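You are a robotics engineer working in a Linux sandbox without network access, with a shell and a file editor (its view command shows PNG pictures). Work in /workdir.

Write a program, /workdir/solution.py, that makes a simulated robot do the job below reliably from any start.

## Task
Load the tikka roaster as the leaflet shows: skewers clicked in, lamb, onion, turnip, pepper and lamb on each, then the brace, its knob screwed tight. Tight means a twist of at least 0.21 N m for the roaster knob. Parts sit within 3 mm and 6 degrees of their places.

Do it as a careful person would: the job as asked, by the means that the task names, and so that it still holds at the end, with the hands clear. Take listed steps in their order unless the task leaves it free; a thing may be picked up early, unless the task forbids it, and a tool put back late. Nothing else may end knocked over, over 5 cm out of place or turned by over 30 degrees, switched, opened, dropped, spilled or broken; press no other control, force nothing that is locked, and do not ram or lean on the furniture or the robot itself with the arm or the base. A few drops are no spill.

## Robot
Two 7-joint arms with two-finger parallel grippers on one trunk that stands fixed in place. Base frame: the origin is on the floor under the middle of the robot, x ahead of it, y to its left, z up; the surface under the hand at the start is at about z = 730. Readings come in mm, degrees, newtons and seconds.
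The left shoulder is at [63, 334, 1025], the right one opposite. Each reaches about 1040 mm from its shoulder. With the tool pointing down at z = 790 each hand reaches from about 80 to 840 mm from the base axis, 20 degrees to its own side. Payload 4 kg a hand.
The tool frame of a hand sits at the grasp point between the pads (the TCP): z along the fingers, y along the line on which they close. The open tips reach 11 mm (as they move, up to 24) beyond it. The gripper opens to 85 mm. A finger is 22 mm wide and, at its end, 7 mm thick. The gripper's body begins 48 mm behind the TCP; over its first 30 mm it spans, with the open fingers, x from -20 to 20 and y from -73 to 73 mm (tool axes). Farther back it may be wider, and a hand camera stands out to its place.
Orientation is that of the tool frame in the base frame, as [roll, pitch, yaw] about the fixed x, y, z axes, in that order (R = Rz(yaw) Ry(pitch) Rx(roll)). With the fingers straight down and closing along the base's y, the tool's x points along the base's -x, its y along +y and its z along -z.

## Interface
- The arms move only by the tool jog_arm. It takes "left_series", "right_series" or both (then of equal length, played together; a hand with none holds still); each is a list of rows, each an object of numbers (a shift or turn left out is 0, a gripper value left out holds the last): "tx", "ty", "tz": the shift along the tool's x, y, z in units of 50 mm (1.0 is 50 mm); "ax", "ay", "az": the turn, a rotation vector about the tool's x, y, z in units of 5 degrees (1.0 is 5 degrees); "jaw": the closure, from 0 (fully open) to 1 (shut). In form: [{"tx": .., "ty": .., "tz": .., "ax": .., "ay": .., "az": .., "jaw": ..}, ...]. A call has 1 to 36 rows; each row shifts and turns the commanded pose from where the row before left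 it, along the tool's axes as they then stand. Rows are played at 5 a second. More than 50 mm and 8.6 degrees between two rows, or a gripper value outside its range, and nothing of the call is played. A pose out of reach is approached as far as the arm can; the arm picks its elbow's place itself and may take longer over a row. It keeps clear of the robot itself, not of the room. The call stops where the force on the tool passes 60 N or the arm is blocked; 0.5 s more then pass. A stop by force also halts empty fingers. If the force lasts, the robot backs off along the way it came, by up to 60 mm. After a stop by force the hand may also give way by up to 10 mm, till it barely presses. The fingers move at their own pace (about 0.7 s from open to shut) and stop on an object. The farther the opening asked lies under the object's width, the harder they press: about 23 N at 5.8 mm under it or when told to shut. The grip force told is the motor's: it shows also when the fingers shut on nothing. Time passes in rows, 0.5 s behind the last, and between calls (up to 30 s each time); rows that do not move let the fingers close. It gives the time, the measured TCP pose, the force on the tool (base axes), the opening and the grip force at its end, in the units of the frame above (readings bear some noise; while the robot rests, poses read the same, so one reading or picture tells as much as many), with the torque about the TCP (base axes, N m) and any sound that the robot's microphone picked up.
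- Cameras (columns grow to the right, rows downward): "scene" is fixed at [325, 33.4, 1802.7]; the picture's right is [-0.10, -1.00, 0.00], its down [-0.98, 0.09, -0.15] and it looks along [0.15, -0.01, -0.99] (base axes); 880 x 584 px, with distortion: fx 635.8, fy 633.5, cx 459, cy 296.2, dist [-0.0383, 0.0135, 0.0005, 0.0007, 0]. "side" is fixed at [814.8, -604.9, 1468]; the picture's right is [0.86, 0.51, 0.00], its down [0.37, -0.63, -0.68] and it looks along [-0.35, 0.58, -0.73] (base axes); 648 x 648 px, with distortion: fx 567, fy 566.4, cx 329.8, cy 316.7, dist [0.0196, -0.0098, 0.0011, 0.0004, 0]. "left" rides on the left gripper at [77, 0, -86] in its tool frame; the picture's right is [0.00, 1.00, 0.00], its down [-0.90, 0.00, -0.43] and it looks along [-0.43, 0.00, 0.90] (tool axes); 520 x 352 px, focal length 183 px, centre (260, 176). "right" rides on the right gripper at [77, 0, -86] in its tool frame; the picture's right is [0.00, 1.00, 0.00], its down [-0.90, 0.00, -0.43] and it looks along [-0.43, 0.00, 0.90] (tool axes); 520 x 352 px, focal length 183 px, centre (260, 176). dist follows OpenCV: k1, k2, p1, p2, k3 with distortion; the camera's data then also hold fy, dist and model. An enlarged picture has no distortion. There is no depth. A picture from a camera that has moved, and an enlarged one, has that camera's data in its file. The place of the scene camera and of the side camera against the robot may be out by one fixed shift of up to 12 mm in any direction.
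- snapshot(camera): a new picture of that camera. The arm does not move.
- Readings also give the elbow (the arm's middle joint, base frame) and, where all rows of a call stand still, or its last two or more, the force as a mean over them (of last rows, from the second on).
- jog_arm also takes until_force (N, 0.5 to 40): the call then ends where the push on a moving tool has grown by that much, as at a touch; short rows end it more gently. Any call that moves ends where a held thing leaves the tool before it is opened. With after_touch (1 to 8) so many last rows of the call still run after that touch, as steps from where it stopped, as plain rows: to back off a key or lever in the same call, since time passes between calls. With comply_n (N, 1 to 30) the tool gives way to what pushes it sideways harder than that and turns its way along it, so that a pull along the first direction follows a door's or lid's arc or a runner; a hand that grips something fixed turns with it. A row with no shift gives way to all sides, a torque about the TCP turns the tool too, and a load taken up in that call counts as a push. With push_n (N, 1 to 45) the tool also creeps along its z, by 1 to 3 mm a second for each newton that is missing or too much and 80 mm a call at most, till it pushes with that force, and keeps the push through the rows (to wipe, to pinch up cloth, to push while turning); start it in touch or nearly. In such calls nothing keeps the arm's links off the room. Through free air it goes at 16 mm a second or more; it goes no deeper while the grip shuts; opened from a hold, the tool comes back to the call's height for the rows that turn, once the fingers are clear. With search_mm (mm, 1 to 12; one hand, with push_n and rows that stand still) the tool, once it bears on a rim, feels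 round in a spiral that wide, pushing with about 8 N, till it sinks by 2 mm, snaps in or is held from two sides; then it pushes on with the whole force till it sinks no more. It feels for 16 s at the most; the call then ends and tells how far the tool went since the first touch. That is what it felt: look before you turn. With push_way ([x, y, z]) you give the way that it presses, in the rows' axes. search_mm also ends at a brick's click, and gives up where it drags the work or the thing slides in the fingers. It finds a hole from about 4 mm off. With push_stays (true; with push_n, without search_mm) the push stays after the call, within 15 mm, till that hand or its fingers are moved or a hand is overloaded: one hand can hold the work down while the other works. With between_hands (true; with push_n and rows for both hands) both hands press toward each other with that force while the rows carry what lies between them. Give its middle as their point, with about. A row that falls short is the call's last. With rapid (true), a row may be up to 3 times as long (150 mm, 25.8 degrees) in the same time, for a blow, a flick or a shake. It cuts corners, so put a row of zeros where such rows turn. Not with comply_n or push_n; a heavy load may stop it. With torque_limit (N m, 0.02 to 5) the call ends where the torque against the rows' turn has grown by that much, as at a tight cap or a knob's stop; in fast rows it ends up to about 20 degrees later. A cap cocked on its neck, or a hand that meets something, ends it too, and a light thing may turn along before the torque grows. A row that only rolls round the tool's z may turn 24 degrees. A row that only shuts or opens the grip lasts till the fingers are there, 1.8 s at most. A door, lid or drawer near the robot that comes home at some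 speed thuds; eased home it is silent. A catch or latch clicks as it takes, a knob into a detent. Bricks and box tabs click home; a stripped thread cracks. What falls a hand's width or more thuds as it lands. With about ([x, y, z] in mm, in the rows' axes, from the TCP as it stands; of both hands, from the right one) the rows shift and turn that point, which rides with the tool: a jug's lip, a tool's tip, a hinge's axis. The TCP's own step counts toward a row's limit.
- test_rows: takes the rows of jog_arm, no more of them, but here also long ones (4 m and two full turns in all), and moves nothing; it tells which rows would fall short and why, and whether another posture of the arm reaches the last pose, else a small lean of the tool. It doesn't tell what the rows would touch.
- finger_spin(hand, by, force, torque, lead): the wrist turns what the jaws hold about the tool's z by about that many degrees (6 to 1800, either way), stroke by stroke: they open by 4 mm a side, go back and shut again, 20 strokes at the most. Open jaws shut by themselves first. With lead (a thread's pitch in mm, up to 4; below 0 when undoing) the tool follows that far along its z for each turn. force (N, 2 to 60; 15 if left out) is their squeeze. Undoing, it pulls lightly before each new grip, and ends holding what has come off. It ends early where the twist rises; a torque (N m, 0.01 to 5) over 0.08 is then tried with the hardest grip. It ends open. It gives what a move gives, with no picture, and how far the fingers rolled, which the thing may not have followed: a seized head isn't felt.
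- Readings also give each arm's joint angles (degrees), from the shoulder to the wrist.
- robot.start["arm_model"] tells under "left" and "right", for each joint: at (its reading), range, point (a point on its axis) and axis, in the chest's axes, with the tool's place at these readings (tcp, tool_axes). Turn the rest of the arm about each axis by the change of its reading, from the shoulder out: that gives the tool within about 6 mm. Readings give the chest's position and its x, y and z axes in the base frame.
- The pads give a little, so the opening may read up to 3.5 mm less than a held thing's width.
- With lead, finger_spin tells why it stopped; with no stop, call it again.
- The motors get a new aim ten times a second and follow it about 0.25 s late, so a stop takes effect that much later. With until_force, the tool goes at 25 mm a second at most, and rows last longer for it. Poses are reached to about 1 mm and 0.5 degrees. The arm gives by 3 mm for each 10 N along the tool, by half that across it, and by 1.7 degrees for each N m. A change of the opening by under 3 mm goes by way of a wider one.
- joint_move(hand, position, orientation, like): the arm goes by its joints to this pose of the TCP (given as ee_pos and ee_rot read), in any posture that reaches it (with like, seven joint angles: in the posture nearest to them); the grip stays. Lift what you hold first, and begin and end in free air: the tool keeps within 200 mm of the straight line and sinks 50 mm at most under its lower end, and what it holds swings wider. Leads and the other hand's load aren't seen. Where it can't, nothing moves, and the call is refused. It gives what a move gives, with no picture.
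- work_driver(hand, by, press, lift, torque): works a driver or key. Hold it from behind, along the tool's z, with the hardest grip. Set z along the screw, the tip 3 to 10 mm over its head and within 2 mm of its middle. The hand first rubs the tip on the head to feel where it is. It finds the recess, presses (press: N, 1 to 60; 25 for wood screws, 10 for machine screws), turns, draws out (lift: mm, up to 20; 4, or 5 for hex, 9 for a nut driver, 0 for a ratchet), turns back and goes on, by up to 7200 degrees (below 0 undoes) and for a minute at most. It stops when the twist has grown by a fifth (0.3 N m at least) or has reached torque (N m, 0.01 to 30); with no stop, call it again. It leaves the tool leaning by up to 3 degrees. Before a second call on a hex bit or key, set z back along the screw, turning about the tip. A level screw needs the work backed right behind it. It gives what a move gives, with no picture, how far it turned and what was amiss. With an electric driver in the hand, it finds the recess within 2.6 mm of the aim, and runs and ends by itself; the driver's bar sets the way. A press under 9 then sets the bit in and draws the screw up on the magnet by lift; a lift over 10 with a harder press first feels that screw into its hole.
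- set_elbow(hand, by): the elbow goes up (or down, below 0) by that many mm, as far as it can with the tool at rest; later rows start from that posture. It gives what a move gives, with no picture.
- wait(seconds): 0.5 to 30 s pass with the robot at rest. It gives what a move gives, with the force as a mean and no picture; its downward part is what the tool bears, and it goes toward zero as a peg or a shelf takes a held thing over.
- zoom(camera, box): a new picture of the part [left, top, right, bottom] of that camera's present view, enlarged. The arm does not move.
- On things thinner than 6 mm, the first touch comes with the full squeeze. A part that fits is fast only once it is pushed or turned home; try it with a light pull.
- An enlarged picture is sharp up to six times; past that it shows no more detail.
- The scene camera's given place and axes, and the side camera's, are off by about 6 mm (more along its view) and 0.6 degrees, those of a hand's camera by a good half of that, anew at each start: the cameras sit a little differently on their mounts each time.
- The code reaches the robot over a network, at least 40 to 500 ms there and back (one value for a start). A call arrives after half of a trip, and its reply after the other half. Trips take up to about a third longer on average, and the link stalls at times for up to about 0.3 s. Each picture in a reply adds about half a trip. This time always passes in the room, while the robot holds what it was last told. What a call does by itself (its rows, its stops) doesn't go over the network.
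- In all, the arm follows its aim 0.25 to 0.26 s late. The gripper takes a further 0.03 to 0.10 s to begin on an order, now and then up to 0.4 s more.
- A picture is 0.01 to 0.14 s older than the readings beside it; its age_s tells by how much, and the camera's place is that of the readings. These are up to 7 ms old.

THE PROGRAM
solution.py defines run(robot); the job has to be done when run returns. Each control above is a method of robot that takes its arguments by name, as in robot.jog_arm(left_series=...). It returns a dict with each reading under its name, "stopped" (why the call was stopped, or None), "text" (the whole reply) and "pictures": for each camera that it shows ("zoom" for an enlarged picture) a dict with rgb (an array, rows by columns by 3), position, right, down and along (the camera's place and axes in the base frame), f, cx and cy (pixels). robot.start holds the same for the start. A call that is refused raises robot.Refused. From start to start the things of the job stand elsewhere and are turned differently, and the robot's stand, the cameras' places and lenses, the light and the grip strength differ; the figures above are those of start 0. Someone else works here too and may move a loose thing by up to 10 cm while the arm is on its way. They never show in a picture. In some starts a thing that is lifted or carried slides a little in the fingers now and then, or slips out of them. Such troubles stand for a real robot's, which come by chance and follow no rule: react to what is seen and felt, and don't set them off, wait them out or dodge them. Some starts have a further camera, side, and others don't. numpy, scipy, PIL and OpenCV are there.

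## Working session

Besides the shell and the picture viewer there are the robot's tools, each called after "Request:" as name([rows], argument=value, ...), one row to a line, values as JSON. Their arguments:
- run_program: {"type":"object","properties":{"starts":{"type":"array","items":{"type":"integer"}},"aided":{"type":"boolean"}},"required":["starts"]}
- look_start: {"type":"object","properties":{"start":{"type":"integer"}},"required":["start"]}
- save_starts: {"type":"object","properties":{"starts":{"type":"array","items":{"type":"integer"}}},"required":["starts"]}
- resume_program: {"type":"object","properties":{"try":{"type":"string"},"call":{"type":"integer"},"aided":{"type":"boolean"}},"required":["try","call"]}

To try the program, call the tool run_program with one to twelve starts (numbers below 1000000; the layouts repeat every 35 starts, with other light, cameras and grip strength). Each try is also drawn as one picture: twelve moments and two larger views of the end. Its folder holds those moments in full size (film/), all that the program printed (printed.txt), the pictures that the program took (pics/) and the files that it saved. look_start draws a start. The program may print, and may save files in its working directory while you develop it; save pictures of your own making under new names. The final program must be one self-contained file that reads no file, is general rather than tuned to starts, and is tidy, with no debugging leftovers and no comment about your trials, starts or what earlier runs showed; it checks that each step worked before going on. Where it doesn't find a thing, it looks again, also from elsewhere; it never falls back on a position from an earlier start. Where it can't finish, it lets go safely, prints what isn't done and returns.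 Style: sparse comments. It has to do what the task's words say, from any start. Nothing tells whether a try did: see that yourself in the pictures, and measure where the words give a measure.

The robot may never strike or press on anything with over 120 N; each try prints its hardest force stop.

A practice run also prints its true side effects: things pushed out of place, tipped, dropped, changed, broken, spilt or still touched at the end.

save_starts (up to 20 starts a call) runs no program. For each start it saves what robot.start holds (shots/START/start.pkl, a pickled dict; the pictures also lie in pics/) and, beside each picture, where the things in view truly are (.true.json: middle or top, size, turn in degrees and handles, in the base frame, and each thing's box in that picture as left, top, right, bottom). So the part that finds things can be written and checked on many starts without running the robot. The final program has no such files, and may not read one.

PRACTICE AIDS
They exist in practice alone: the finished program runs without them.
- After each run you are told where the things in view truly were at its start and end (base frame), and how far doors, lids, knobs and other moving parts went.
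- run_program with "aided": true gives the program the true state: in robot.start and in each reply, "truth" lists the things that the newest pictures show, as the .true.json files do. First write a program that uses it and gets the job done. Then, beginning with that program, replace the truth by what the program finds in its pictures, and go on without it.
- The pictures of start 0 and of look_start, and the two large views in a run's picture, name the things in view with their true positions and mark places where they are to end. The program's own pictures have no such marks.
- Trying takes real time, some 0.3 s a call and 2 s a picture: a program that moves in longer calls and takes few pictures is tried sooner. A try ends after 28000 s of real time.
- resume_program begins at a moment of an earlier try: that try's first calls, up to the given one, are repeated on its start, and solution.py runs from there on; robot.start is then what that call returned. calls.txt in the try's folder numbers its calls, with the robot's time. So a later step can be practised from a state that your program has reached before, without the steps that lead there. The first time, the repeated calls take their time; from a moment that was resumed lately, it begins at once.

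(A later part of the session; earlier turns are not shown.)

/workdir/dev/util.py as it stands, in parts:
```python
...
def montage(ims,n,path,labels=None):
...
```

Request:
run_program(starts=[1024,1025,1026,1027,1028,1029,1030,1031,1032,1033,1034,1035])

```text
start 1024: the program ran to its end; ended at 1220 s after 677 calls; force stops 0; side effects: none; picture: runs/038_start1024/film.png
truly, at the start (base frame, mm): roaster base middle [565.0, 86.0, 815.0], turned 3.0 degrees; pierced lamb piece middle [721.0, 30.0, 743.0], turned -178.0 degrees; pierced lamb piece middle [538.0, 248.0, 752.0], turned -129.0 degrees; pierced lamb piece middle [711.0, 432.0, 743.0], turned 81.0 degrees; pierced onion piece middle [602.0, -289.0, 738.0], turned -102.0 degrees; pierced onion piece middle [867.0, -275.0, 738.0], turned 107.0 degrees; pierced onion piece middle [393.0, -90.0, 738.0], turned -108.0 degrees; pierced turnip piece middle [687.0, -270.0, 745.0], turned -108.0 degrees; pierced turnip piece middle [725.0, 135.0, 740.0], turned -130.0 degrees; pierced turnip piece middle [328.0, 70.0, 740.0], turned 129.0 degrees; pierced pepper piece middle [497.0, -223.0, 746.0], turned 176.0 degrees; pierced pepper piece middle [384.0, -302.0, 737.0], turned 61.0 degrees; pierced pepper piece middle [393.0, 44.0, 737.0], turned 33.0 degrees; pierced lamb piece middle [386.0, 287.0, 743.0], turned 37.0 degrees; pierced lamb piece middle [474.0, 205.0, 747.0], turned -12.0 degrees; pierced lamb piece middle [376.0, 178.0, 743.0], turned -29.0 degrees
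truly, at the end (base frame, mm): roaster base middle [565.0, 86.0, 815.0], turned 3.0 degrees; pierced lamb piece middle [569.0, 31.0, 855.0], turned -163.0 degrees; pierced lamb piece middle [516.0, 112.0, 855.0], turned -161.0 degrees; pierced lamb piece middle [515.0, 113.0, 777.0], turned 30.0 degrees; pierced onion piece middle [514.0, 112.0, 798.0], turned 18.0 degrees; pierced onion piece middle [568.0, 31.0, 798.0], turned -162.0 degrees; pierced onion piece middle [612.0, 118.0, 798.0], turned -71.0 degrees; pierced turnip piece middle [568.0, 29.0, 816.0], turned -71.0 degrees; pierced turnip piece middle [612.0, 117.0, 816.0], turned -117.0 degrees; pierced turnip piece middle [516.0, 113.0, 816.0], turned 50.0 degrees; pierced pepper piece middle [613.0, 117.0, 834.0], turned 137.0 degrees; pierced pepper piece middle [515.0, 112.0, 834.0], turned -160.0 degrees; pierced pepper piece middle [569.0, 31.0, 834.0], turned 33.0 degrees; pierced lamb piece middle [613.0, 117.0, 855.0], turned -54.0 degrees; pierced lamb piece middle [569.0, 31.0, 777.0], turned -145.0 degrees; pierced lamb piece middle [612.0, 117.0, 777.0], turned -53.0 degrees
The roaster is loaded and its knob is tight.

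start 1025: the program ran to its end; ended at 1402 s after 701 calls; force stops 0; side effects: none; picture: runs/038_start1025/film.png
truly, at the start (base frame, mm): roaster base middle [579.0, 131.0, 815.0], turned -89.0 degrees; pierced lamb piece middle [895.0, 315.0, 743.0], turned 138.0 degrees; pierced lamb piece middle [397.0, 318.0, 743.0], turned 87.0 degrees; pierced lamb piece middle [487.0, 325.0, 752.0], turned 163.0 degrees; pierced onion piece middle [367.0, -39.0, 738.0], turned -38.0 degrees; pierced onion piece middle [859.0, -217.0, 738.0], turned -121.0 degrees; pierced onion piece middle [492.0, -69.0, 747.0], turned -144.0 degrees; pierced turnip piece middle [632.0, -154.0, 749.0], turned -141.0 degrees; pierced turnip piece middle [740.0, -219.0, 740.0], turned 115.0 degrees; pierced turnip piece middle [713.0, 129.0, 740.0], turned -75.0 degrees; pierced pepper piece middle [302.0, -69.0, 737.0], turned -176.0 degrees; pierced pepper piece middle [387.0, 115.0, 737.0], turned -44.0 degrees; pierced pepper piece middle [731.0, 67.0, 737.0], turned 10.0 degrees; pierced lamb piece middle [644.0, 316.0, 743.0], turned 142.0 degrees; pierced lamb piece middle [677.0, 485.0, 743.0], turned -78.0 degrees; pierced lamb piece middle [636.0, 416.0, 743.0], turned -42.0 degrees
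truly, at the end (base frame, mm): roaster base middle [579.0, 131.0, 815.0], turned -89.0 degrees; pierced lamb piece middle [524.0, 130.0, 855.0], turned -147.0 degrees; pierced lamb piece middle [608.0, 83.0, 855.0], turned 45.0 degrees; pierced lamb piece middle [523.0, 132.0, 777.0], turned 123.0 degrees; pierced onion piece middle [606.0, 179.0, 798.0], turned -101.0 degrees; pierced onion piece middle [608.0, 84.0, 798.0], turned -74.0 degrees; pierced onion piece middle [522.0, 129.0, 798.0], turned 167.0 degrees; pierced turnip piece middle [523.0, 131.0, 816.0], turned -117.0 degrees; pierced turnip piece middle [607.0, 82.0, 816.0], turned 148.0 degrees; pierced turnip piece middle [606.0, 180.0, 816.0], turned -43.0 degrees; pierced pepper piece middle [608.0, 83.0, 834.0], turned 91.0 degrees; pierced pepper piece middle [522.0, 130.0, 834.0], turned -104.0 degrees; pierced pepper piece middle [606.0, 181.0, 834.0], turned 47.0 degrees; pierced lamb piece middle [605.0, 180.0, 855.0], turned 139.0 degrees; pierced lamb piece middle [607.0, 180.0, 777.0], turned -126.0 degrees; pierced lamb piece middle [609.0, 83.0, 777.0], turned -61.0 degrees
The roaster is loaded and its knob is tight.

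start 1026: the program ran to its end; ended at 1555 s after 718 calls; force stops 0; side effects: none; picture: runs/038_start1026/film.png
truly, at the start (base frame, mm): roaster base middle [617.0, 88.0, 815.0], turned 177.0 degrees; pierced lamb piece middle [478.0, 456.0, 743.0], turned 87.0 degrees; pierced lamb piece middle [364.0, 331.0, 743.0], turned -35.0 degrees; pierced lamb piece middle [356.0, 202.0, 743.0], turned 156.0 degrees; pierced onion piece middle [566.0, -295.0, 738.0], turned 21.0 degrees; pierced onion piece middle [388.0, 50.0, 738.0], turned -144.0 degrees; pierced onion piece middle [608.0, -187.0, 747.0], turned 95.0 degrees; pierced turnip piece middle [650.0, -252.0, 749.0], turned -155.0 degrees; pierced turnip piece middle [471.0, -296.0, 740.0], turned -81.0 degrees; pierced turnip piece middle [597.0, -108.0, 749.0], turned 179.0 degrees; pierced pepper piece middle [402.0, -161.0, 737.0], turned -70.0 degrees; pierced pepper piece middle [497.0, -155.0, 746.0], turned -88.0 degrees; pierced pepper piece middle [358.0, -39.0, 737.0], turned -5.0 degrees; pierced lamb piece middle [471.0, -51.0, 752.0], turned 101.0 degrees; pierced lamb piece middle [486.0, 370.0, 752.0], turned 75.0 degrees; pierced lamb piece middle [538.0, 362.0, 752.0], turned -174.0 degrees
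truly, at the end (base frame, mm): roaster base middle [617.0, 88.0, 815.0], turned 177.0 degrees; pierced lamb piece middle [567.0, 64.0, 777.0], turned 14.0 degrees; pierced lamb piece middle [619.0, 144.0, 777.0], turned 119.0 degrees; pierced lamb piece middle [567.0, 63.0, 855.0], turned 163.0 degrees; pierced onion piece middle [664.0, 57.0, 798.0], turned 163.0 degrees; pierced onion piece middle [568.0, 64.0, 798.0], turned -48.0 degrees; pierced onion piece middle [621.0, 145.0, 798.0], turned 102.0 degrees; pierced turnip piece middle [664.0, 57.0, 816.0], turned -105.0 degrees; pierced turnip piece middle [620.0, 146.0, 816.0], turned -107.0 degrees; pierced turnip piece middle [567.0, 62.0, 816.0], turned 176.0 degrees; pierced pepper piece middle [567.0, 62.0, 834.0], turned -93.0 degrees; pierced pepper piece middle [621.0, 145.0, 834.0], turned -94.0 degrees; pierced pepper piece middle [665.0, 58.0, 834.0], turned -93.0 degrees; pierced lamb piece middle [620.0, 144.0, 855.0], turned 180.0 degrees; pierced lamb piece middle [664.0, 58.0, 777.0], turned 25.0 degrees; pierced lamb piece middle [663.0, 58.0, 855.0], turned 131.0 degrees
The roaster is loaded and its knob is tight.

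start 1027: the program ran to its end; ended at 1182 s after 655 calls; force stops 0; side effects: none; picture: runs/038_start1027/film.png
truly, at the start (base frame, mm): roaster base middle [585.0, 92.0, 815.0], turned -94.0 degrees; pierced lamb piece middle [438.0, 250.0, 747.0], turned -108.0 degrees; pierced lamb piece middle [541.0, 432.0, 743.0], turned -42.0 degrees; pierced lamb piece middle [698.0, 452.0, 743.0], turned 118.0 degrees; pierced onion piece middle [536.0, -305.0, 738.0], turned 179.0 degrees; pierced onion piece middle [782.0, -257.0, 738.0], turned -148.0 degrees; pierced onion piece middle [727.0, 65.0, 738.0], turned 138.0 degrees; pierced turnip piece middle [552.0, -120.0, 749.0], turned -16.0 degrees; pierced turnip piece middle [403.0, -288.0, 740.0], turned -122.0 degrees; pierced turnip piece middle [492.0, -236.0, 749.0], turned 104.0 degrees; pierced pepper piece middle [387.0, -195.0, 737.0], turned -169.0 degrees; pierced pepper piece middle [362.0, 41.0, 737.0], turned -2.0 degrees; pierced pepper piece middle [442.0, 28.0, 737.0], turned -135.0 degrees; pierced lamb piece middle [411.0, 144.0, 743.0], turned -21.0 degrees; pierced lamb piece middle [348.0, 355.0, 743.0], turned 114.0 degrees; pierced lamb piece middle [649.0, 393.0, 743.0], turned -89.0 degrees
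truly, at the end (base frame, mm): roaster base middle [585.0, 92.0, 815.0], turned -94.0 degrees; pierced lamb piece middle [610.0, 41.0, 777.0], turned -152.0 degrees; pierced lamb piece middle [530.0, 96.0, 777.0], turned -140.0 degrees; pierced lamb piece middle [617.0, 137.0, 777.0], turned -25.0 degrees; pierced onion piece middle [529.0, 97.0, 798.0], turned -79.0 degrees; pierced onion piece middle [609.0, 42.0, 798.0], turned -109.0 degrees; pierced onion piece middle [617.0, 139.0, 798.0], turned 153.0 degrees; pierced turnip piece middle [528.0, 96.0, 816.0], turned -21.0 degrees; pierced turnip piece middle [610.0, 42.0, 816.0], turned -172.0 degrees; pierced turnip piece middle [616.0, 139.0, 816.0], turned 71.0 degrees; pierced pepper piece middle [610.0, 43.0, 834.0], turned 98.0 degrees; pierced pepper piece middle [616.0, 138.0, 834.0], turned -108.0 degrees; pierced pepper piece middle [530.0, 97.0, 834.0], turned 158.0 degrees; pierced lamb piece middle [530.0, 97.0, 855.0], turned -46.0 degrees; pierced lamb piece middle [618.0, 138.0, 855.0], turned 42.0 degrees; pierced lamb piece middle [610.0, 41.0, 855.0], turned -145.0 degrees
The roaster is loaded and its knob is tight.

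start 1028: the program ran to its end; ended at 1241 s after 658 calls; force stops 0; side effects: none; picture: runs/038_start1028/film.png
truly, at the start (base frame, mm): roaster base middle [570.0, 80.0, 815.0], turned -90.0 degrees; pierced lamb piece middle [817.0, 339.0, 743.0], turned -140.0 degrees; pierced lamb piece middle [706.0, 425.0, 743.0], turned 14.0 degrees; pierced lamb piece middle [530.0, 272.0, 752.0], turned -85.0 degrees; pierced onion piece middle [335.0, 5.0, 738.0], turned -133.0 degrees; pierced onion piece middle [514.0, -152.0, 747.0], turned 95.0 degrees; pierced onion piece middle [561.0, -301.0, 738.0], turned 117.0 degrees; pierced turnip piece middle [708.0, 77.0, 740.0], turned 127.0 degrees; pierced turnip piece middle [536.0, -54.0, 749.0], turned -147.0 degrees; pierced turnip piece middle [727.0, 141.0, 740.0], turned 0.0 degrees; pierced pepper piece middle [374.0, -135.0, 737.0], turned -129.0 degrees; pierced pepper piece middle [718.0, 15.0, 737.0], turned -25.0 degrees; pierced pepper piece middle [401.0, 177.0, 737.0], turned -14.0 degrees; pierced lamb piece middle [377.0, 423.0, 743.0], turned 109.0 degrees; pierced lamb piece middle [519.0, 330.0, 752.0], turned -26.0 degrees; pierced lamb piece middle [442.0, 438.0, 743.0], turned -104.0 degrees
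truly, at the end (base frame, mm): roaster base middle [570.0, 80.0, 815.0], turned -90.0 degrees; pierced lamb piece middle [514.0, 80.0, 855.0], turned -148.0 degrees; pierced lamb piece middle [599.0, 128.0, 855.0], turned -61.0 degrees; pierced lamb piece middle [598.0, 31.0, 855.0], turned -120.0 degrees; pierced onion piece middle [598.0, 32.0, 798.0], turned 180.0 degrees; pierced onion piece middle [597.0, 129.0, 798.0], turned 104.0 degrees; pierced onion piece middle [513.0, 79.0, 798.0], turned -166.0 degrees; pierced turnip piece middle [597.0, 129.0, 816.0], turned 149.0 degrees; pierced turnip piece middle [514.0, 81.0, 816.0], turned -135.0 degrees; pierced turnip piece middle [598.0, 32.0, 816.0], turned -58.0 degrees; pierced pepper piece middle [514.0, 81.0, 834.0], turned 164.0 degrees; pierced pepper piece middle [597.0, 128.0, 834.0], turned -18.0 degrees; pierced pepper piece middle [599.0, 31.0, 834.0], turned -33.0 degrees; pierced lamb piece middle [514.0, 80.0, 777.0], turned 11.0 degrees; pierced lamb piece middle [598.0, 129.0, 777.0], turned -41.0 degrees; pierced lamb piece middle [598.0, 32.0, 777.0], turned -133.0 degrees
The roaster is loaded and its knob is tight.

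start 1029: the program ran to its end; ended at 1546 s after 728 calls; force stops 0; side effects: none; picture: runs/038_start1029/film.png
truly, at the start (base frame, mm): roaster base middle [587.0, 87.0, 815.0], turned -90.0 degrees; pierced lamb piece middle [363.0, 104.0, 743.0], turned 151.0 degrees; pierced lamb piece middle [494.0, 270.0, 752.0], turned 11.0 degrees; pierced lamb piece middle [608.0, 425.0, 747.0], turned 114.0 degrees; pierced onion piece middle [368.0, -17.0, 738.0], turned -24.0 degrees; pierced onion piece middle [409.0, -201.0, 738.0], turned 149.0 degrees; pierced onion piece middle [428.0, 59.0, 738.0], turned -155.0 degrees; pierced turnip piece middle [375.0, -115.0, 740.0], turned -18.0 degrees; pierced turnip piece middle [423.0, 126.0, 740.0], turned -41.0 degrees; pierced turnip piece middle [637.0, -271.0, 745.0], turned 11.0 degrees; pierced pepper piece middle [497.0, -223.0, 746.0], turned 176.0 degrees; pierced pepper piece middle [706.0, -50.0, 737.0], turned 21.0 degrees; pierced pepper piece middle [497.0, -87.0, 746.0], turned -11.0 degrees; pierced lamb piece middle [699.0, 216.0, 743.0], turned 94.0 degrees; pierced lamb piece middle [373.0, 288.0, 743.0], turned -20.0 degrees; pierced lamb piece middle [633.0, 367.0, 743.0], turned 177.0 degrees
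truly, at the end (base frame, mm): roaster base middle [587.0, 87.0, 815.0], turned -91.0 degrees; pierced lamb piece middle [531.0, 87.0, 855.0], turned -163.0 degrees; pierced lamb piece middle [614.0, 38.0, 777.0], turned 18.0 degrees; pierced lamb piece middle [531.0, 88.0, 777.0], turned 31.0 degrees; pierced onion piece middle [531.0, 89.0, 798.0], turned 14.0 degrees; pierced onion piece middle [616.0, 134.0, 798.0], turned 164.0 degrees; pierced onion piece middle [615.0, 38.0, 798.0], turned -146.0 degrees; pierced turnip piece middle [616.0, 135.0, 816.0], turned 29.0 degrees; pierced turnip piece middle [614.0, 37.0, 816.0], turned -32.0 degrees; pierced turnip piece middle [531.0, 87.0, 816.0], turned 104.0 degrees; pierced pepper piece middle [615.0, 135.0, 834.0], turned 163.0 degrees; pierced pepper piece middle [615.0, 38.0, 834.0], turned 9.0 degrees; pierced pepper piece middle [530.0, 87.0, 834.0], turned 8.0 degrees; pierced lamb piece middle [615.0, 134.0, 777.0], turned 123.0 degrees; pierced lamb piece middle [615.0, 136.0, 855.0], turned -10.0 degrees; pierced lamb piece middle [614.0, 37.0, 855.0], turned 105.0 degrees
The skewer didn't go in; looking again.
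The skewer didn't go in; looking again.
The roaster is loaded and its knob is tight.

start 1030: the program ran to its end; ended at 1471 s after 713 calls; force stops 0; side effects: none; picture: runs/038_start1030/film.png
truly, at the start (base frame, mm): roaster base middle [570.0, 80.0, 815.0], turned -90.0 degrees; pierced lamb piece middle [384.0, -16.0, 743.0], turned -130.0 degrees; pierced lamb piece middle [610.0, 351.0, 752.0], turned 101.0 degrees; pierced lamb piece middle [411.0, 177.0, 743.0], turned 1.0 degrees; pierced onion piece middle [711.0, -275.0, 738.0], turned 69.0 degrees; pierced onion piece middle [533.0, -84.0, 747.0], turned -68.0 degrees; pierced onion piece middle [639.0, 216.0, 747.0], turned -144.0 degrees; pierced turnip piece middle [574.0, -252.0, 749.0], turned -119.0 degrees; pierced turnip piece middle [776.0, -266.0, 740.0], turned 0.0 degrees; pierced turnip piece middle [437.0, -79.0, 745.0], turned 98.0 degrees; pierced pepper piece middle [278.0, -31.0, 737.0], turned -33.0 degrees; pierced pepper piece middle [361.0, -287.0, 737.0], turned 114.0 degrees; pierced pepper piece middle [392.0, 65.0, 737.0], turned 108.0 degrees; pierced lamb piece middle [592.0, 450.0, 743.0], turned -142.0 degrees; pierced lamb piece middle [723.0, 13.0, 743.0], turned -78.0 degrees; pierced lamb piece middle [413.0, 380.0, 743.0], turned 31.0 degrees
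truly, at the end (base frame, mm): roaster base middle [570.0, 80.0, 815.0], turned -90.0 degrees; pierced lamb piece middle [515.0, 81.0, 855.0], turned -76.0 degrees; pierced lamb piece middle [598.0, 33.0, 855.0], turned 28.0 degrees; pierced lamb piece middle [599.0, 128.0, 777.0], turned -28.0 degrees; pierced onion piece middle [515.0, 80.0, 798.0], turned 120.0 degrees; pierced onion piece middle [598.0, 33.0, 798.0], turned -45.0 degrees; pierced onion piece middle [597.0, 129.0, 798.0], turned -164.0 degrees; pierced turnip piece middle [514.0, 81.0, 816.0], turned -118.0 degrees; pierced turnip piece middle [597.0, 129.0, 816.0], turned 61.0 degrees; pierced turnip piece middle [597.0, 31.0, 816.0], turned 17.0 degrees; pierced pepper piece middle [514.0, 80.0, 834.0], turned -104.0 degrees; pierced pepper piece middle [598.0, 129.0, 834.0], turned 75.0 degrees; pierced pepper piece middle [598.0, 33.0, 834.0], turned 90.0 degrees; pierced lamb piece middle [514.0, 82.0, 777.0], turned 106.0 degrees; pierced lamb piece middle [599.0, 128.0, 855.0], turned -92.0 degrees; pierced lamb piece middle [599.0, 32.0, 777.0], turned -47.0 degrees
Trying again: the turnip isn't where it was seen.
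The roaster is loaded and its knob is tight.

start 1031: the program ran to its end; ended at 1212 s after 694 calls; force stops 0; side effects: none; picture: runs/038_start1031/film.png
truly, at the start (base frame, mm): roaster base middle [587.0, 73.0, 815.0], turned -95.0 degrees; pierced lamb piece middle [639.0, 226.0, 743.0], turned 0.0 degrees; pierced lamb piece middle [348.0, 276.0, 743.0], turned 1.0 degrees; pierced lamb piece middle [336.0, 97.0, 743.0], turned 1.0 degrees; pierced onion piece middle [352.0, -286.0, 738.0], turned -105.0 degrees; pierced onion piece middle [525.0, -163.0, 747.0], turned 79.0 degrees; pierced onion piece middle [395.0, 152.0, 738.0], turned 153.0 degrees; pierced turnip piece middle [500.0, -297.0, 740.0], turned -57.0 degrees; pierced turnip piece middle [731.0, 61.0, 740.0], turned -68.0 degrees; pierced turnip piece middle [566.0, -234.0, 749.0], turned 178.0 degrees; pierced pepper piece middle [297.0, -70.0, 737.0], turned -176.0 degrees; pierced pepper piece middle [397.0, 36.0, 737.0], turned -166.0 degrees; pierced pepper piece middle [497.0, -87.0, 746.0], turned -11.0 degrees; pierced lamb piece middle [615.0, 327.0, 752.0], turned -79.0 degrees; pierced lamb piece middle [479.0, 293.0, 752.0], turned -137.0 degrees; pierced lamb piece middle [553.0, 450.0, 743.0], turned -53.0 degrees
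truly, at the end (base frame, mm): roaster base middle [587.0, 73.0, 815.0], turned -96.0 degrees; pierced lamb piece middle [610.0, 23.0, 855.0], turned -8.0 degrees; pierced lamb piece middle [619.0, 118.0, 855.0], turned -46.0 degrees; pierced lamb piece middle [531.0, 79.0, 855.0], turned -6.0 degrees; pierced onion piece middle [609.0, 23.0, 798.0], turned -170.0 degrees; pierced onion piece middle [618.0, 118.0, 798.0], turned 99.0 degrees; pierced onion piece middle [532.0, 79.0, 798.0], turned 70.0 degrees; pierced turnip piece middle [610.0, 22.0, 816.0], turned -81.0 degrees; pierced turnip piece middle [531.0, 80.0, 816.0], turned -69.0 degrees; pierced turnip piece middle [620.0, 119.0, 816.0], turned 156.0 degrees; pierced pepper piece middle [609.0, 22.0, 834.0], turned -127.0 degrees; pierced pepper piece middle [531.0, 79.0, 834.0], turned -170.0 degrees; pierced pepper piece middle [620.0, 120.0, 834.0], turned 24.0 degrees; pierced lamb piece middle [620.0, 119.0, 777.0], turned 114.0 degrees; pierced lamb piece middle [609.0, 23.0, 777.0], turned 128.0 degrees; pierced lamb piece middle [530.0, 80.0, 777.0], turned -177.0 degrees
The roaster is loaded and its knob is tight.

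start 1032: the program ran to its end; ended at 1387 s after 741 calls; force stops 0; side effects: none; picture: runs/038_start1032/film.png
truly, at the start (base frame, mm): roaster base middle [573.0, 73.0, 815.0], turned -90.0 degrees; pierced lamb piece middle [368.0, 395.0, 743.0], turned -51.0 degrees; pierced lamb piece middle [323.0, 191.0, 743.0], turned -159.0 degrees; pierced lamb piece middle [511.0, 461.0, 743.0], turned -149.0 degrees; pierced onion piece middle [725.0, 4.0, 738.0], turned -170.0 degrees; pierced onion piece middle [486.0, -179.0, 747.0], turned -62.0 degrees; pierced onion piece middle [399.0, -27.0, 738.0], turned 137.0 degrees; pierced turnip piece middle [660.0, -157.0, 749.0], turned 47.0 degrees; pierced turnip piece middle [826.0, -294.0, 740.0], turned -34.0 degrees; pierced turnip piece middle [573.0, -289.0, 740.0], turned 71.0 degrees; pierced pepper piece middle [479.0, -301.0, 737.0], turned -123.0 degrees; pierced pepper piece middle [315.0, -140.0, 737.0], turned 21.0 degrees; pierced pepper piece middle [373.0, 57.0, 737.0], turned 110.0 degrees; pierced lamb piece middle [629.0, 435.0, 743.0], turned 155.0 degrees; pierced lamb piece middle [415.0, 141.0, 743.0], turned 102.0 degrees; pierced lamb piece middle [561.0, 259.0, 752.0], turned -93.0 degrees
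truly, at the end (base frame, mm): roaster base middle [573.0, 73.0, 815.0], turned -90.0 degrees; pierced lamb piece middle [602.0, 25.0, 777.0], turned -135.0 degrees; pierced lamb piece middle [516.0, 72.0, 855.0], turned 165.0 degrees; pierced lamb piece middle [601.0, 121.0, 777.0], turned 46.0 degrees; pierced onion piece middle [601.0, 120.0, 798.0], turned -144.0 degrees; pierced onion piece middle [518.0, 73.0, 798.0], turned 14.0 degrees; pierced onion piece middle [602.0, 25.0, 798.0], turned -135.0 degrees; pierced turnip piece middle [602.0, 122.0, 816.0], turned 81.0 degrees; pierced turnip piece middle [601.0, 26.0, 816.0], turned 14.0 degrees; pierced turnip piece middle [517.0, 73.0, 816.0], turned -30.0 degrees; pierced pepper piece middle [601.0, 25.0, 834.0], turned -102.0 degrees; pierced pepper piece middle [517.0, 72.0, 834.0], turned -106.0 degrees; pierced pepper piece middle [602.0, 121.0, 834.0], turned 74.0 degrees; pierced lamb piece middle [517.0, 73.0, 777.0], turned 100.0 degrees; pierced lamb piece middle [601.0, 25.0, 855.0], turned 77.0 degrees; pierced lamb piece middle [601.0, 120.0, 855.0], turned -112.0 degrees
The turnip didn't go in; looking again.
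The brace didn't go in; looking again.
The roaster is loaded and its knob is tight.

start 1033: the program ran to its end; ended at 1260 s after 684 calls; force stops 0; side effects: none; picture: runs/038_start1033/film.png
truly, at the start (base frame, mm): roaster base middle [584.0, 81.0, 815.0], turned 90.0 degrees; pierced lamb piece middle [735.0, 187.0, 743.0], turned -139.0 degrees; pierced lamb piece middle [382.0, 340.0, 743.0], turned 133.0 degrees; pierced lamb piece middle [707.0, 403.0, 743.0], turned 66.0 degrees; pierced onion piece middle [513.0, -245.0, 747.0], turned -145.0 degrees; pierced onion piece middle [338.0, 13.0, 738.0], turned 126.0 degrees; pierced onion piece middle [737.0, -50.0, 738.0], turned 164.0 degrees; pierced turnip piece middle [639.0, -128.0, 749.0], turned -144.0 degrees; pierced turnip piece middle [584.0, -247.0, 749.0], turned -104.0 degrees; pierced turnip piece middle [371.0, 79.0, 740.0], turned 149.0 degrees; pierced pepper piece middle [421.0, -10.0, 737.0], turned 24.0 degrees; pierced pepper piece middle [368.0, -146.0, 737.0], turned -92.0 degrees; pierced pepper piece middle [741.0, 84.0, 737.0], turned -118.0 degrees; pierced lamb piece middle [550.0, 362.0, 752.0], turned -9.0 degrees; pierced lamb piece middle [395.0, 196.0, 743.0], turned -164.0 degrees; pierced lamb piece middle [636.0, 325.0, 752.0], turned -68.0 degrees
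truly, at the end (base frame, mm): roaster base middle [584.0, 81.0, 815.0], turned 89.0 degrees; pierced lamb piece middle [557.0, 130.0, 777.0], turned -166.0 degrees; pierced lamb piece middle [640.0, 80.0, 855.0], turned 29.0 degrees; pierced lamb piece middle [556.0, 32.0, 777.0], turned 15.0 degrees; pierced onion piece middle [557.0, 34.0, 798.0], turned -76.0 degrees; pierced onion piece middle [641.0, 81.0, 798.0], turned 133.0 degrees; pierced onion piece middle [557.0, 130.0, 798.0], turned -166.0 degrees; pierced turnip piece middle [555.0, 34.0, 816.0], turned -134.0 degrees; pierced turnip piece middle [640.0, 82.0, 816.0], turned -61.0 degrees; pierced turnip piece middle [558.0, 131.0, 816.0], turned 178.0 degrees; pierced pepper piece middle [555.0, 33.0, 834.0], turned 87.0 degrees; pierced pepper piece middle [558.0, 131.0, 834.0], turned -32.0 degrees; pierced pepper piece middle [640.0, 81.0, 834.0], turned -111.0 degrees; pierced lamb piece middle [556.0, 34.0, 855.0], turned -76.0 degrees; pierced lamb piece middle [641.0, 81.0, 777.0], turned 138.0 degrees; pierced lamb piece middle [557.0, 130.0, 855.0], turned -163.0 degrees
The roaster is loaded and its knob is tight.

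start 1034: the program ran to its end; ended at 1451 s after 717 calls; force stops 0; side effects: none; picture: runs/038_start1034/film.png
truly, at the start (base frame, mm): roaster base middle [553.0, 72.0, 815.0], turned -180.0 degrees; pierced lamb piece middle [314.0, 174.0, 743.0], turned -103.0 degrees; pierced lamb piece middle [658.0, 325.0, 743.0], turned -91.0 degrees; pierced lamb piece middle [635.0, 441.0, 743.0], turned -47.0 degrees; pierced onion piece middle [528.0, -236.0, 747.0], turned 88.0 degrees; pierced onion piece middle [709.0, -285.0, 738.0], turned 2.0 degrees; pierced onion piece middle [360.0, 112.0, 738.0], turned 162.0 degrees; pierced turnip piece middle [613.0, -269.0, 746.0], turned -28.0 degrees; pierced turnip piece middle [848.0, -264.0, 740.0], turned 42.0 degrees; pierced turnip piece middle [718.0, 164.0, 740.0], turned -66.0 degrees; pierced pepper piece middle [401.0, -147.0, 737.0], turned 172.0 degrees; pierced pepper piece middle [374.0, -252.0, 737.0], turned 31.0 degrees; pierced pepper piece middle [548.0, -303.0, 737.0], turned 134.0 degrees; pierced lamb piece middle [547.0, 438.0, 743.0], turned 160.0 degrees; pierced lamb piece middle [771.0, 432.0, 743.0], turned 45.0 degrees; pierced lamb piece middle [623.0, 223.0, 752.0], turned -23.0 degrees
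truly, at the end (base frame, mm): roaster base middle [601.0, 96.0, 815.0], turned -179.0 degrees; pierced lamb piece middle [552.0, 66.0, 855.0], turned -14.0 degrees; pierced lamb piece middle [651.0, 68.0, 855.0], turned -147.0 degrees; pierced lamb piece middle [600.0, 152.0, 777.0], turned -133.0 degrees; pierced onion piece middle [554.0, 66.0, 798.0], turned 92.0 degrees; pierced onion piece middle [651.0, 69.0, 798.0], turned 1.0 degrees; pierced onion piece middle [600.0, 153.0, 798.0], turned 77.0 degrees; pierced turnip piece middle [600.0, 152.0, 816.0], turned 166.0 degrees; pierced turnip piece middle [650.0, 69.0, 816.0], turned 91.0 degrees; pierced turnip piece middle [553.0, 67.0, 816.0], turned -76.0 degrees; pierced pepper piece middle [553.0, 67.0, 834.0], turned 89.0 degrees; pierced pepper piece middle [650.0, 70.0, 834.0], turned -15.0 degrees; pierced pepper piece middle [600.0, 152.0, 834.0], turned 76.0 degrees; pierced lamb piece middle [553.0, 68.0, 777.0], turned 107.0 degrees; pierced lamb piece middle [651.0, 69.0, 777.0], turned -50.0 degrees; pierced lamb piece middle [600.0, 151.0, 855.0], turned -13.0 degrees
Trying again: a finger met something beside the turnip.
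The roaster is loaded and its knob is tight.

start 1035: the program ran to its end; ended at 1300 s after 683 calls; force stops 0; side effects: none; picture: runs/038_start1035/film.png
truly, at the start (base frame, mm): roaster base middle [590.0, 83.0, 815.0], turned -91.0 degrees; pierced lamb piece middle [634.0, 354.0, 743.0], turned -161.0 degrees; pierced lamb piece middle [577.0, 455.0, 743.0], turned -177.0 degrees; pierced lamb piece middle [600.0, 254.0, 752.0], turned 142.0 degrees; pierced onion piece middle [830.0, -254.0, 738.0], turned -119.0 degrees; pierced onion piece middle [491.0, -271.0, 747.0], turned -20.0 degrees; pierced onion piece middle [449.0, -123.0, 745.0], turned 85.0 degrees; pierced turnip piece middle [620.0, -280.0, 749.0], turned 163.0 degrees; pierced turnip piece middle [560.0, -202.0, 749.0], turned 160.0 degrees; pierced turnip piece middle [721.0, -267.0, 740.0], turned 8.0 degrees; pierced pepper piece middle [314.0, 48.0, 737.0], turned -138.0 degrees; pierced pepper piece middle [375.0, -121.0, 737.0], turned -151.0 degrees; pierced pepper piece middle [406.0, -3.0, 737.0], turned -103.0 degrees; pierced lamb piece middle [399.0, 67.0, 743.0], turned 42.0 degrees; pierced lamb piece middle [347.0, 207.0, 743.0], turned 144.0 degrees; pierced lamb piece middle [566.0, 360.0, 752.0], turned 64.0 degrees
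truly, at the end (base frame, mm): roaster base middle [590.0, 83.0, 815.0], turned -91.0 degrees; pierced lamb piece middle [620.0, 130.0, 777.0], turned 103.0 degrees; pierced lamb piece middle [534.0, 84.0, 777.0], turned 105.0 degrees; pierced lamb piece middle [534.0, 85.0, 855.0], turned -149.0 degrees; pierced onion piece middle [617.0, 34.0, 798.0], turned -76.0 degrees; pierced onion piece middle [535.0, 85.0, 798.0], turned -16.0 degrees; pierced onion piece middle [619.0, 131.0, 798.0], turned 164.0 degrees; pierced turnip piece middle [618.0, 131.0, 816.0], turned 162.0 degrees; pierced turnip piece middle [533.0, 84.0, 816.0], turned 162.0 degrees; pierced turnip piece middle [618.0, 33.0, 816.0], turned 60.0 degrees; pierced pepper piece middle [534.0, 84.0, 834.0], turned 163.0 degrees; pierced pepper piece middle [620.0, 132.0, 834.0], turned 163.0 degrees; pierced pepper piece middle [616.0, 33.0, 834.0], turned -122.0 degrees; pierced lamb piece middle [617.0, 35.0, 855.0], turned 1.0 degrees; pierced lamb piece middle [619.0, 130.0, 855.0], turned 179.0 degrees; pierced lamb piece middle [616.0, 34.0, 777.0], turned 45.0 degrees
The roaster is loaded and its knob is tight.
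```

```bash
cd /workdir; cmp solution.py dev/solution_038_clean.py && echo same; cd dev; cat fin.py; python fin.py 038; ls -la /workdir/v/a.png /workdir/v/b.png
```

```text
same
import cv2,glob,os,sys,numpy as np
from util import montage
ims=[]
for d in sorted(glob.glob('/workdir/runs/%s_start*'%sys.argv[1]),key=lambda d:int(d.split('start')[1])):
    f=sorted([f for f in glob.glob(d+'/pics/*.png') if '/000_' not in f],key=lambda f:int(os.path.basename(f).split('_')[0]))
    im=cv2.imread(f[-1])[...,::-1]; im=np.uint8(255*(im/255.)**0.7); im=cv2.resize(im,(390,264),interpolation=cv2.INTER_AREA); cv2.putText(im,d.split('start')[1],(2,14),0,.5,(255,255,0)); ims.append(im)
montage(ims,4,'/workdir/v/a.png')
ims=[]
for d in sorted(glob.glob('/workdir/runs/%s_start*'%sys.argv[1]),key=lambda d:int(d.split('start')[1])):
    im=cv2.imread(sorted(glob.glob(d+'/film/*.png'))[-1])[...,::-1]; h,w=im.shape[:2]; im=im[int(h*.22):int(h*.78),int(w*.22):int(w*.77)]
    im=np.uint8(255*(im/255.)**0.7); im=cv2.resize(im,(390,264),interpolation=cv2.INTER_AREA); cv2.putText(im,d.split('start')[1],(2,14),0,.5,(255,255,0)); ims.append(im)
montage(ims,4,'/workdir/v/b.png')
-rw-r--r-- 1 agent agent 1362766 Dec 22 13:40 /workdir/v/a.png
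-rw-r--r-- 1 agent agent 1182104 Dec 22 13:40 /workdir/v/b.png
```

View /workdir/v/a.png

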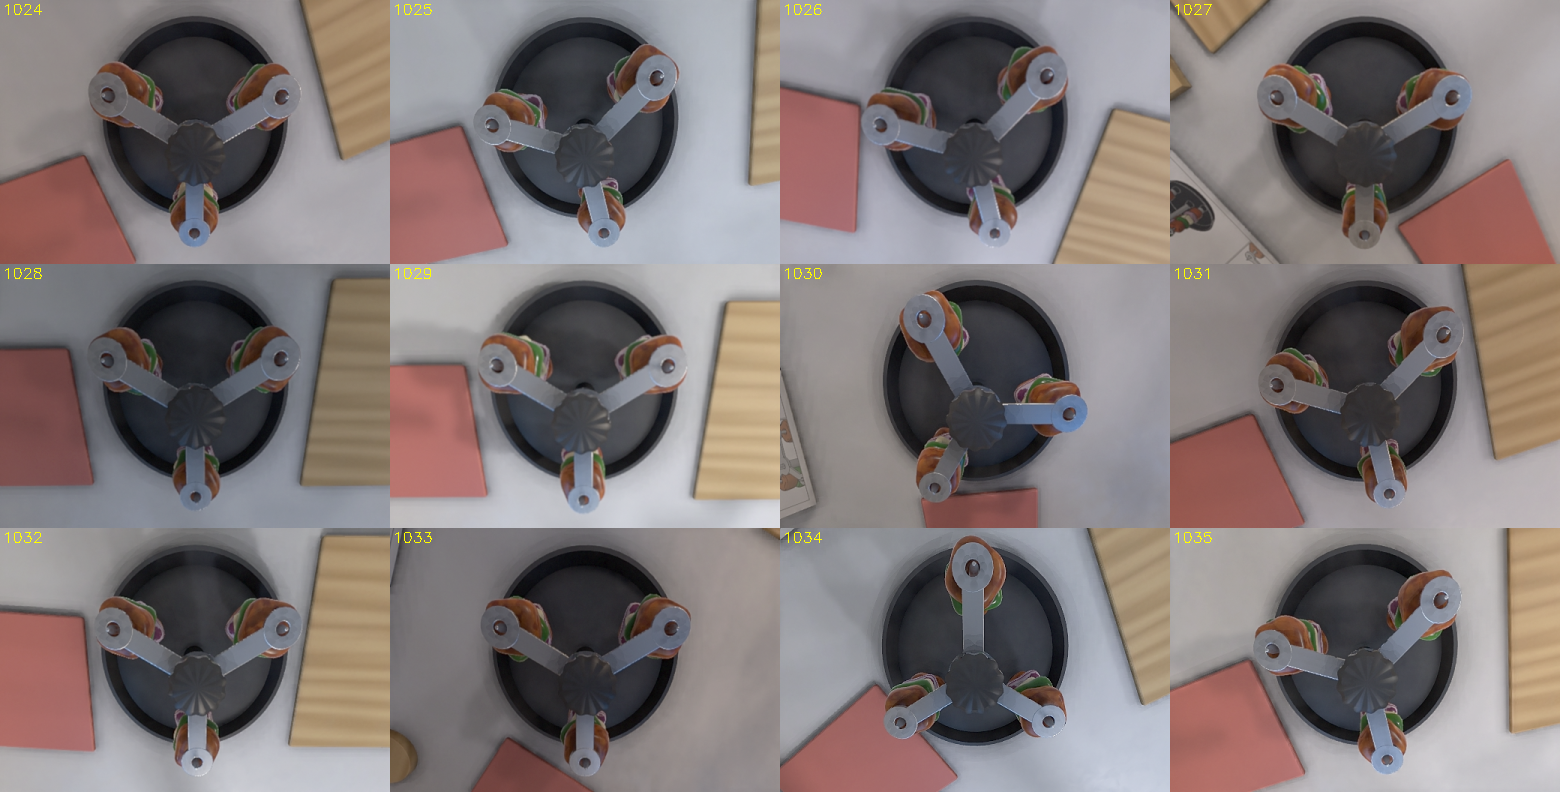

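View /workdir/v/b.png

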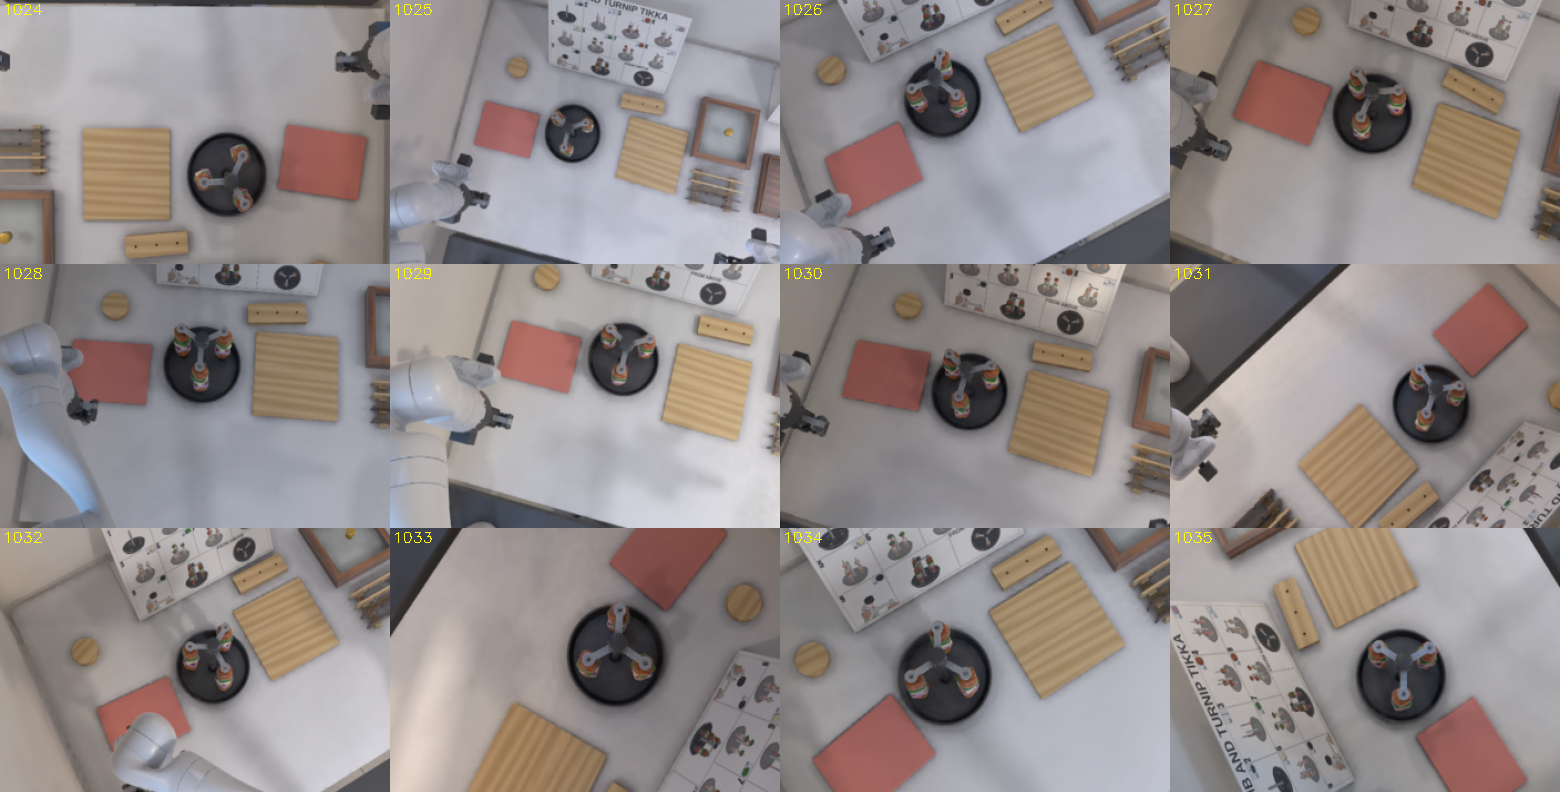

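```bash
cd /workdir/runs; ls 038_start1034; for d in 038_start*; do echo "== $d"; cat $d/printed.txt | tail -8; grep -n -i "finger_spin" $d/calls.txt | tail -2 | cut -c1-400; done
```

```text
calls.txt
film
film.png
pics
printed.txt
solution.py
== 038_start1024
The roaster is loaded and its knob is tight.
665:665 1147.1 s finger_spin
666:666 1210.2 s finger_spin
== 038_start1025
The roaster is loaded and its knob is tight.
695:695 1331.5 s finger_spin
696:696 1386.7 s finger_spin
== 038_start1026
The roaster is loaded and its knob is tight.
712:712 1485.9 s finger_spin
713:713 1540.1 s finger_spin
== 038_start1027
The roaster is loaded and its knob is tight.
649:649 1103.8 s finger_spin
650:650 1171.0 s finger_spin
== 038_start1028
The roaster is loaded and its knob is tight.
652:652 1172.4 s finger_spin
653:653 1227.4 s finger_spin
== 038_start1029
The skewer didn't go in; looking again.
The skewer didn't go in; looking again.
The roaster is loaded and its knob is tight.
722:722 1476.9 s finger_spin
723:723 1531.2 s finger_spin
== 038_start1030
Trying again: the turnip isn't where it was seen.
The roaster is loaded and its knob is tight.
707:707 1392.3 s finger_spin
708:708 1457.9 s finger_spin
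== 038_start1031
The roaster is loaded and its knob is tight.
688:688 1138.0 s finger_spin
689:689 1201.4 s finger_spin
== 038_start1032
The turnip didn't go in; looking again.
The brace didn't go in; looking again.
The roaster is loaded and its knob is tight.
735:735 1319.0 s finger_spin
736:736 1373.0 s finger_spin
== 038_start1033
The roaster is loaded and its knob is tight.
678:678 1181.6 s finger_spin
679:679 1248.1 s finger_spin
== 038_start1034
Trying again: a finger met something beside the turnip.
The roaster is loaded and its knob is tight.
711:711 1376.0 s finger_spin
712:712 1439.5 s finger_spin
== 038_start1035
The roaster is loaded and its knob is tight.
677:677 1226.8 s finger_spin
678:678 1289.6 s finger_spin
```

```bash
cd /workdir; grep -n "finger_spin" -B25 -A40 solution.py | sed -n 1,140p; ls runs/038_start1034/film; ls runs/038_start1034/pics | grep png | head -40; head -60 runs/038_start1034/calls.txt | cut -c1-200
```

```text
2258-            self.roaster.add(part, plan.seat)
2259-        else:
2260-            part.pose = last_seen
2261-            self.lose(part)
2262-        return seated
2263-
2264-    def tighten(self, knob):
2265-        """Takes the knob on its stud from straight above and spins it down till the twist is reached."""
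2266-        held, goal = frame(16.5 * UP, spin(0, 180)), self.roaster.goal(knob)
2267-        plans = {arm: self.planner.placing(arm, knob, held, goal) for arm in self.arms}
2268-        arm = min(plans, key=lambda arm: plans[arm].cost + arm.resting)
2269-        self.travel(arm, plans[arm].path)
2270-        if self.see_roaster(arm) is None:
2271-            raise Setback("the roaster has been moved")
2272-        knob.pose = self.roaster.pose @ plans[arm].seat
2273-        grip = knob.pose @ inverse(held)
2274-        arm.way_out = [shifted(grip, 30 * UP)]
2275-        arm.move((arm.way_out[0], 30), opening=50)
2276-        arm.align(arm.way_out[0])
2277-        if not arm.jog((grip, 3), until_force=4):
2278-            raise Setback("a finger met something beside the knob")
2279-        self.roaster.knob, self.lost = None, knob.at  # it counts as lost unless the fingers find it
2280-        arm.grasp(knob)
2281-        self.roaster.knob, arm.load = knob, None
2282-        for _ in range(6):
2283:            stopped = arm.call("finger_spin", hand=arm.name, by=1800, force=15, torque=TIGHT, lead=1.25)["stopped"]
2284-            if stopped:
2285-                break
2286-        self.screwed += (grip - arm.tool)[2, 3]
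2287-        arm.set_opening(50)
2288-        if "torque" not in (stopped or "") or self.screwed < 2:
2289-            raise Setback("the knob didn't come tight")
2290-        self.withdraw(arm)
2291-        self.roaster.tight = True
2292-
2293-    def recover(self):
2294-        """Leaves both hands empty and lifted."""
2295-        for arm in self.arms:
2296-            if arm.load and arm.holding:
2297-                self.entering = None
2298-                self.withdraw(arm)
2299-                self.put_down(arm)
2300-            elif arm.load:
2301-                if not self.entering or isinstance(arm.load, Skewer):
2302-                    self.entering = None
2303-                    self.lose(arm.load)
2304-                arm.release(12)
2305-            self.withdraw(arm)
2306-        if self.entering:
2307-            self.confirm()
2308-
2309-    def advance(self):
2310-        if self.roaster.knob:
2311-            return self.tighten(self.roaster.knob)
2312-        plan = self.pick(self.choose(self.roaster.lacking()[0]))
2313-        if plan.relay:
2314-            self.put_down(plan.arm)
2315-        else:
2316-            self.place(plan.arm)
2317-
2318-    def carry_out(self):
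2319-        self.get_to_know()
2320-        setbacks = 0
2321-        while self.roaster.lacking():
2322-            left, self.planner.detour = len(self.roaster.lacking()), AWKWARD + 1.5 * min(setbacks, 4)
2323-            try:
00_0s.png
01_52s.png
02_86s.png
03_153s.png
04_216s.png
05_339s.png
06_470s.png
07_682s.png
08_799s.png
09_985s.png
10_1151s.png
11_1451s.png
000_left.png
000_right.png
000_scene.png
000_side.png
004_right.png
005_zoom.png
006_zoom.png
010_right.png
011_zoom.png
012_zoom.png
019_left.png
020_zoom.png
021_zoom.png
025_left.png
026_zoom.png
027_zoom.png
031_zoom.png
035_zoom.png
038_zoom.png
043_zoom.png
044_left.png
048_zoom.png
052_zoom.png
056_zoom.png
060_zoom.png
067_zoom.png
071_zoom.png
075_zoom.png
079_zoom.png
083_zoom.png
085_right.png
086_zoom.png
090_zoom.png
101_zoom.png
105_zoom.png
113_zoom.png
115_zoom.png
118_right.png
119_zoom.png
122_zoom.png
1 10.2 s joint_move
2 11.2 s jog_arm
3 11.5 s snapshot
4 11.9 s zoom
5 12.3 s zoom
6 14.7 s joint_move
7 15.6 s jog_arm
8 15.9 s snapshot
9 16.3 s zoom
10 16.7 s zoom
11 21.5 s joint_move
12 22.5 s jog_arm
13 30.0 s joint_move
14 30.9 s jog_arm
15 31.2 s snapshot
16 31.6 s zoom
17 32.0 s zoom
18 34.5 s joint_move
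19 35.5 s jog_arm
20 35.7 s snapshot
21 36.1 s zoom
22 36.5 s zoom
23 41.4 s joint_move
24 42.4 s jog_arm
25 42.6 s zoom
26 45.9 s joint_move
27 46.9 s jog_arm
28 47.2 s zoom
29 50.8 s joint_move
30 51.7 s jog_arm
31 52.0 s zoom
32 57.3 s joint_move
33 58.2 s jog_arm
34 58.5 s zoom
35 59.5 s snapshot
36 63.8 s joint_move
37 64.8 s jog_arm
38 65.1 s zoom
39 69.6 s joint_move
40 70.6 s jog_arm
41 70.9 s zoom
42 73.8 s joint_move
43 74.8 s jog_arm
44 75.1 s zoom
45 80.4 s joint_move
46 81.4 s jog_arm
47 81.7 s zoom
48 86.4 s joint_move
49 87.4 s jog_arm
50 92.9 s joint_move
51 93.9 s jog_arm
52 94.1 s zoom
53 98.8 s joint_move
54 99.8 s jog_arm
55 100.1 s zoom
56 104.1 s joint_move
57 105.0 s jog_arm
58 105.3 s zoom
59 110.5 s joint_move
60 111.5 s jog_arm
```

```bash
cd /workdir/dev; grep -n "^TIGHT" ../solution.py; cmp ../solution.py ../runs/038_start1034/solution.py && echo "same as run"; python - <<'E'
import cv2,glob,os,numpy as np
from util import montage
ims=[]
for f in sorted(glob.glob('/workdir/runs/038_start1034/film/*.png')):
    im=cv2.imread(f)[...,::-1]; h,w=im.shape[:2]; im=im[int(h*.22):int(h*.78),int(w*.22):int(w*.77)]
    im=np.uint8(255*(im/255.)**0.7); im=cv2.resize(im,(390,264),interpolation=cv2.INTER_AREA); cv2.putText(im,os.path.basename(f),(2,14),0,.5,(255,255,0)); ims.append(im)
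montage(ims,4,'/workdir/v/c.png')
E
```

```text
1839:TIGHT = 0.3
same as run
```

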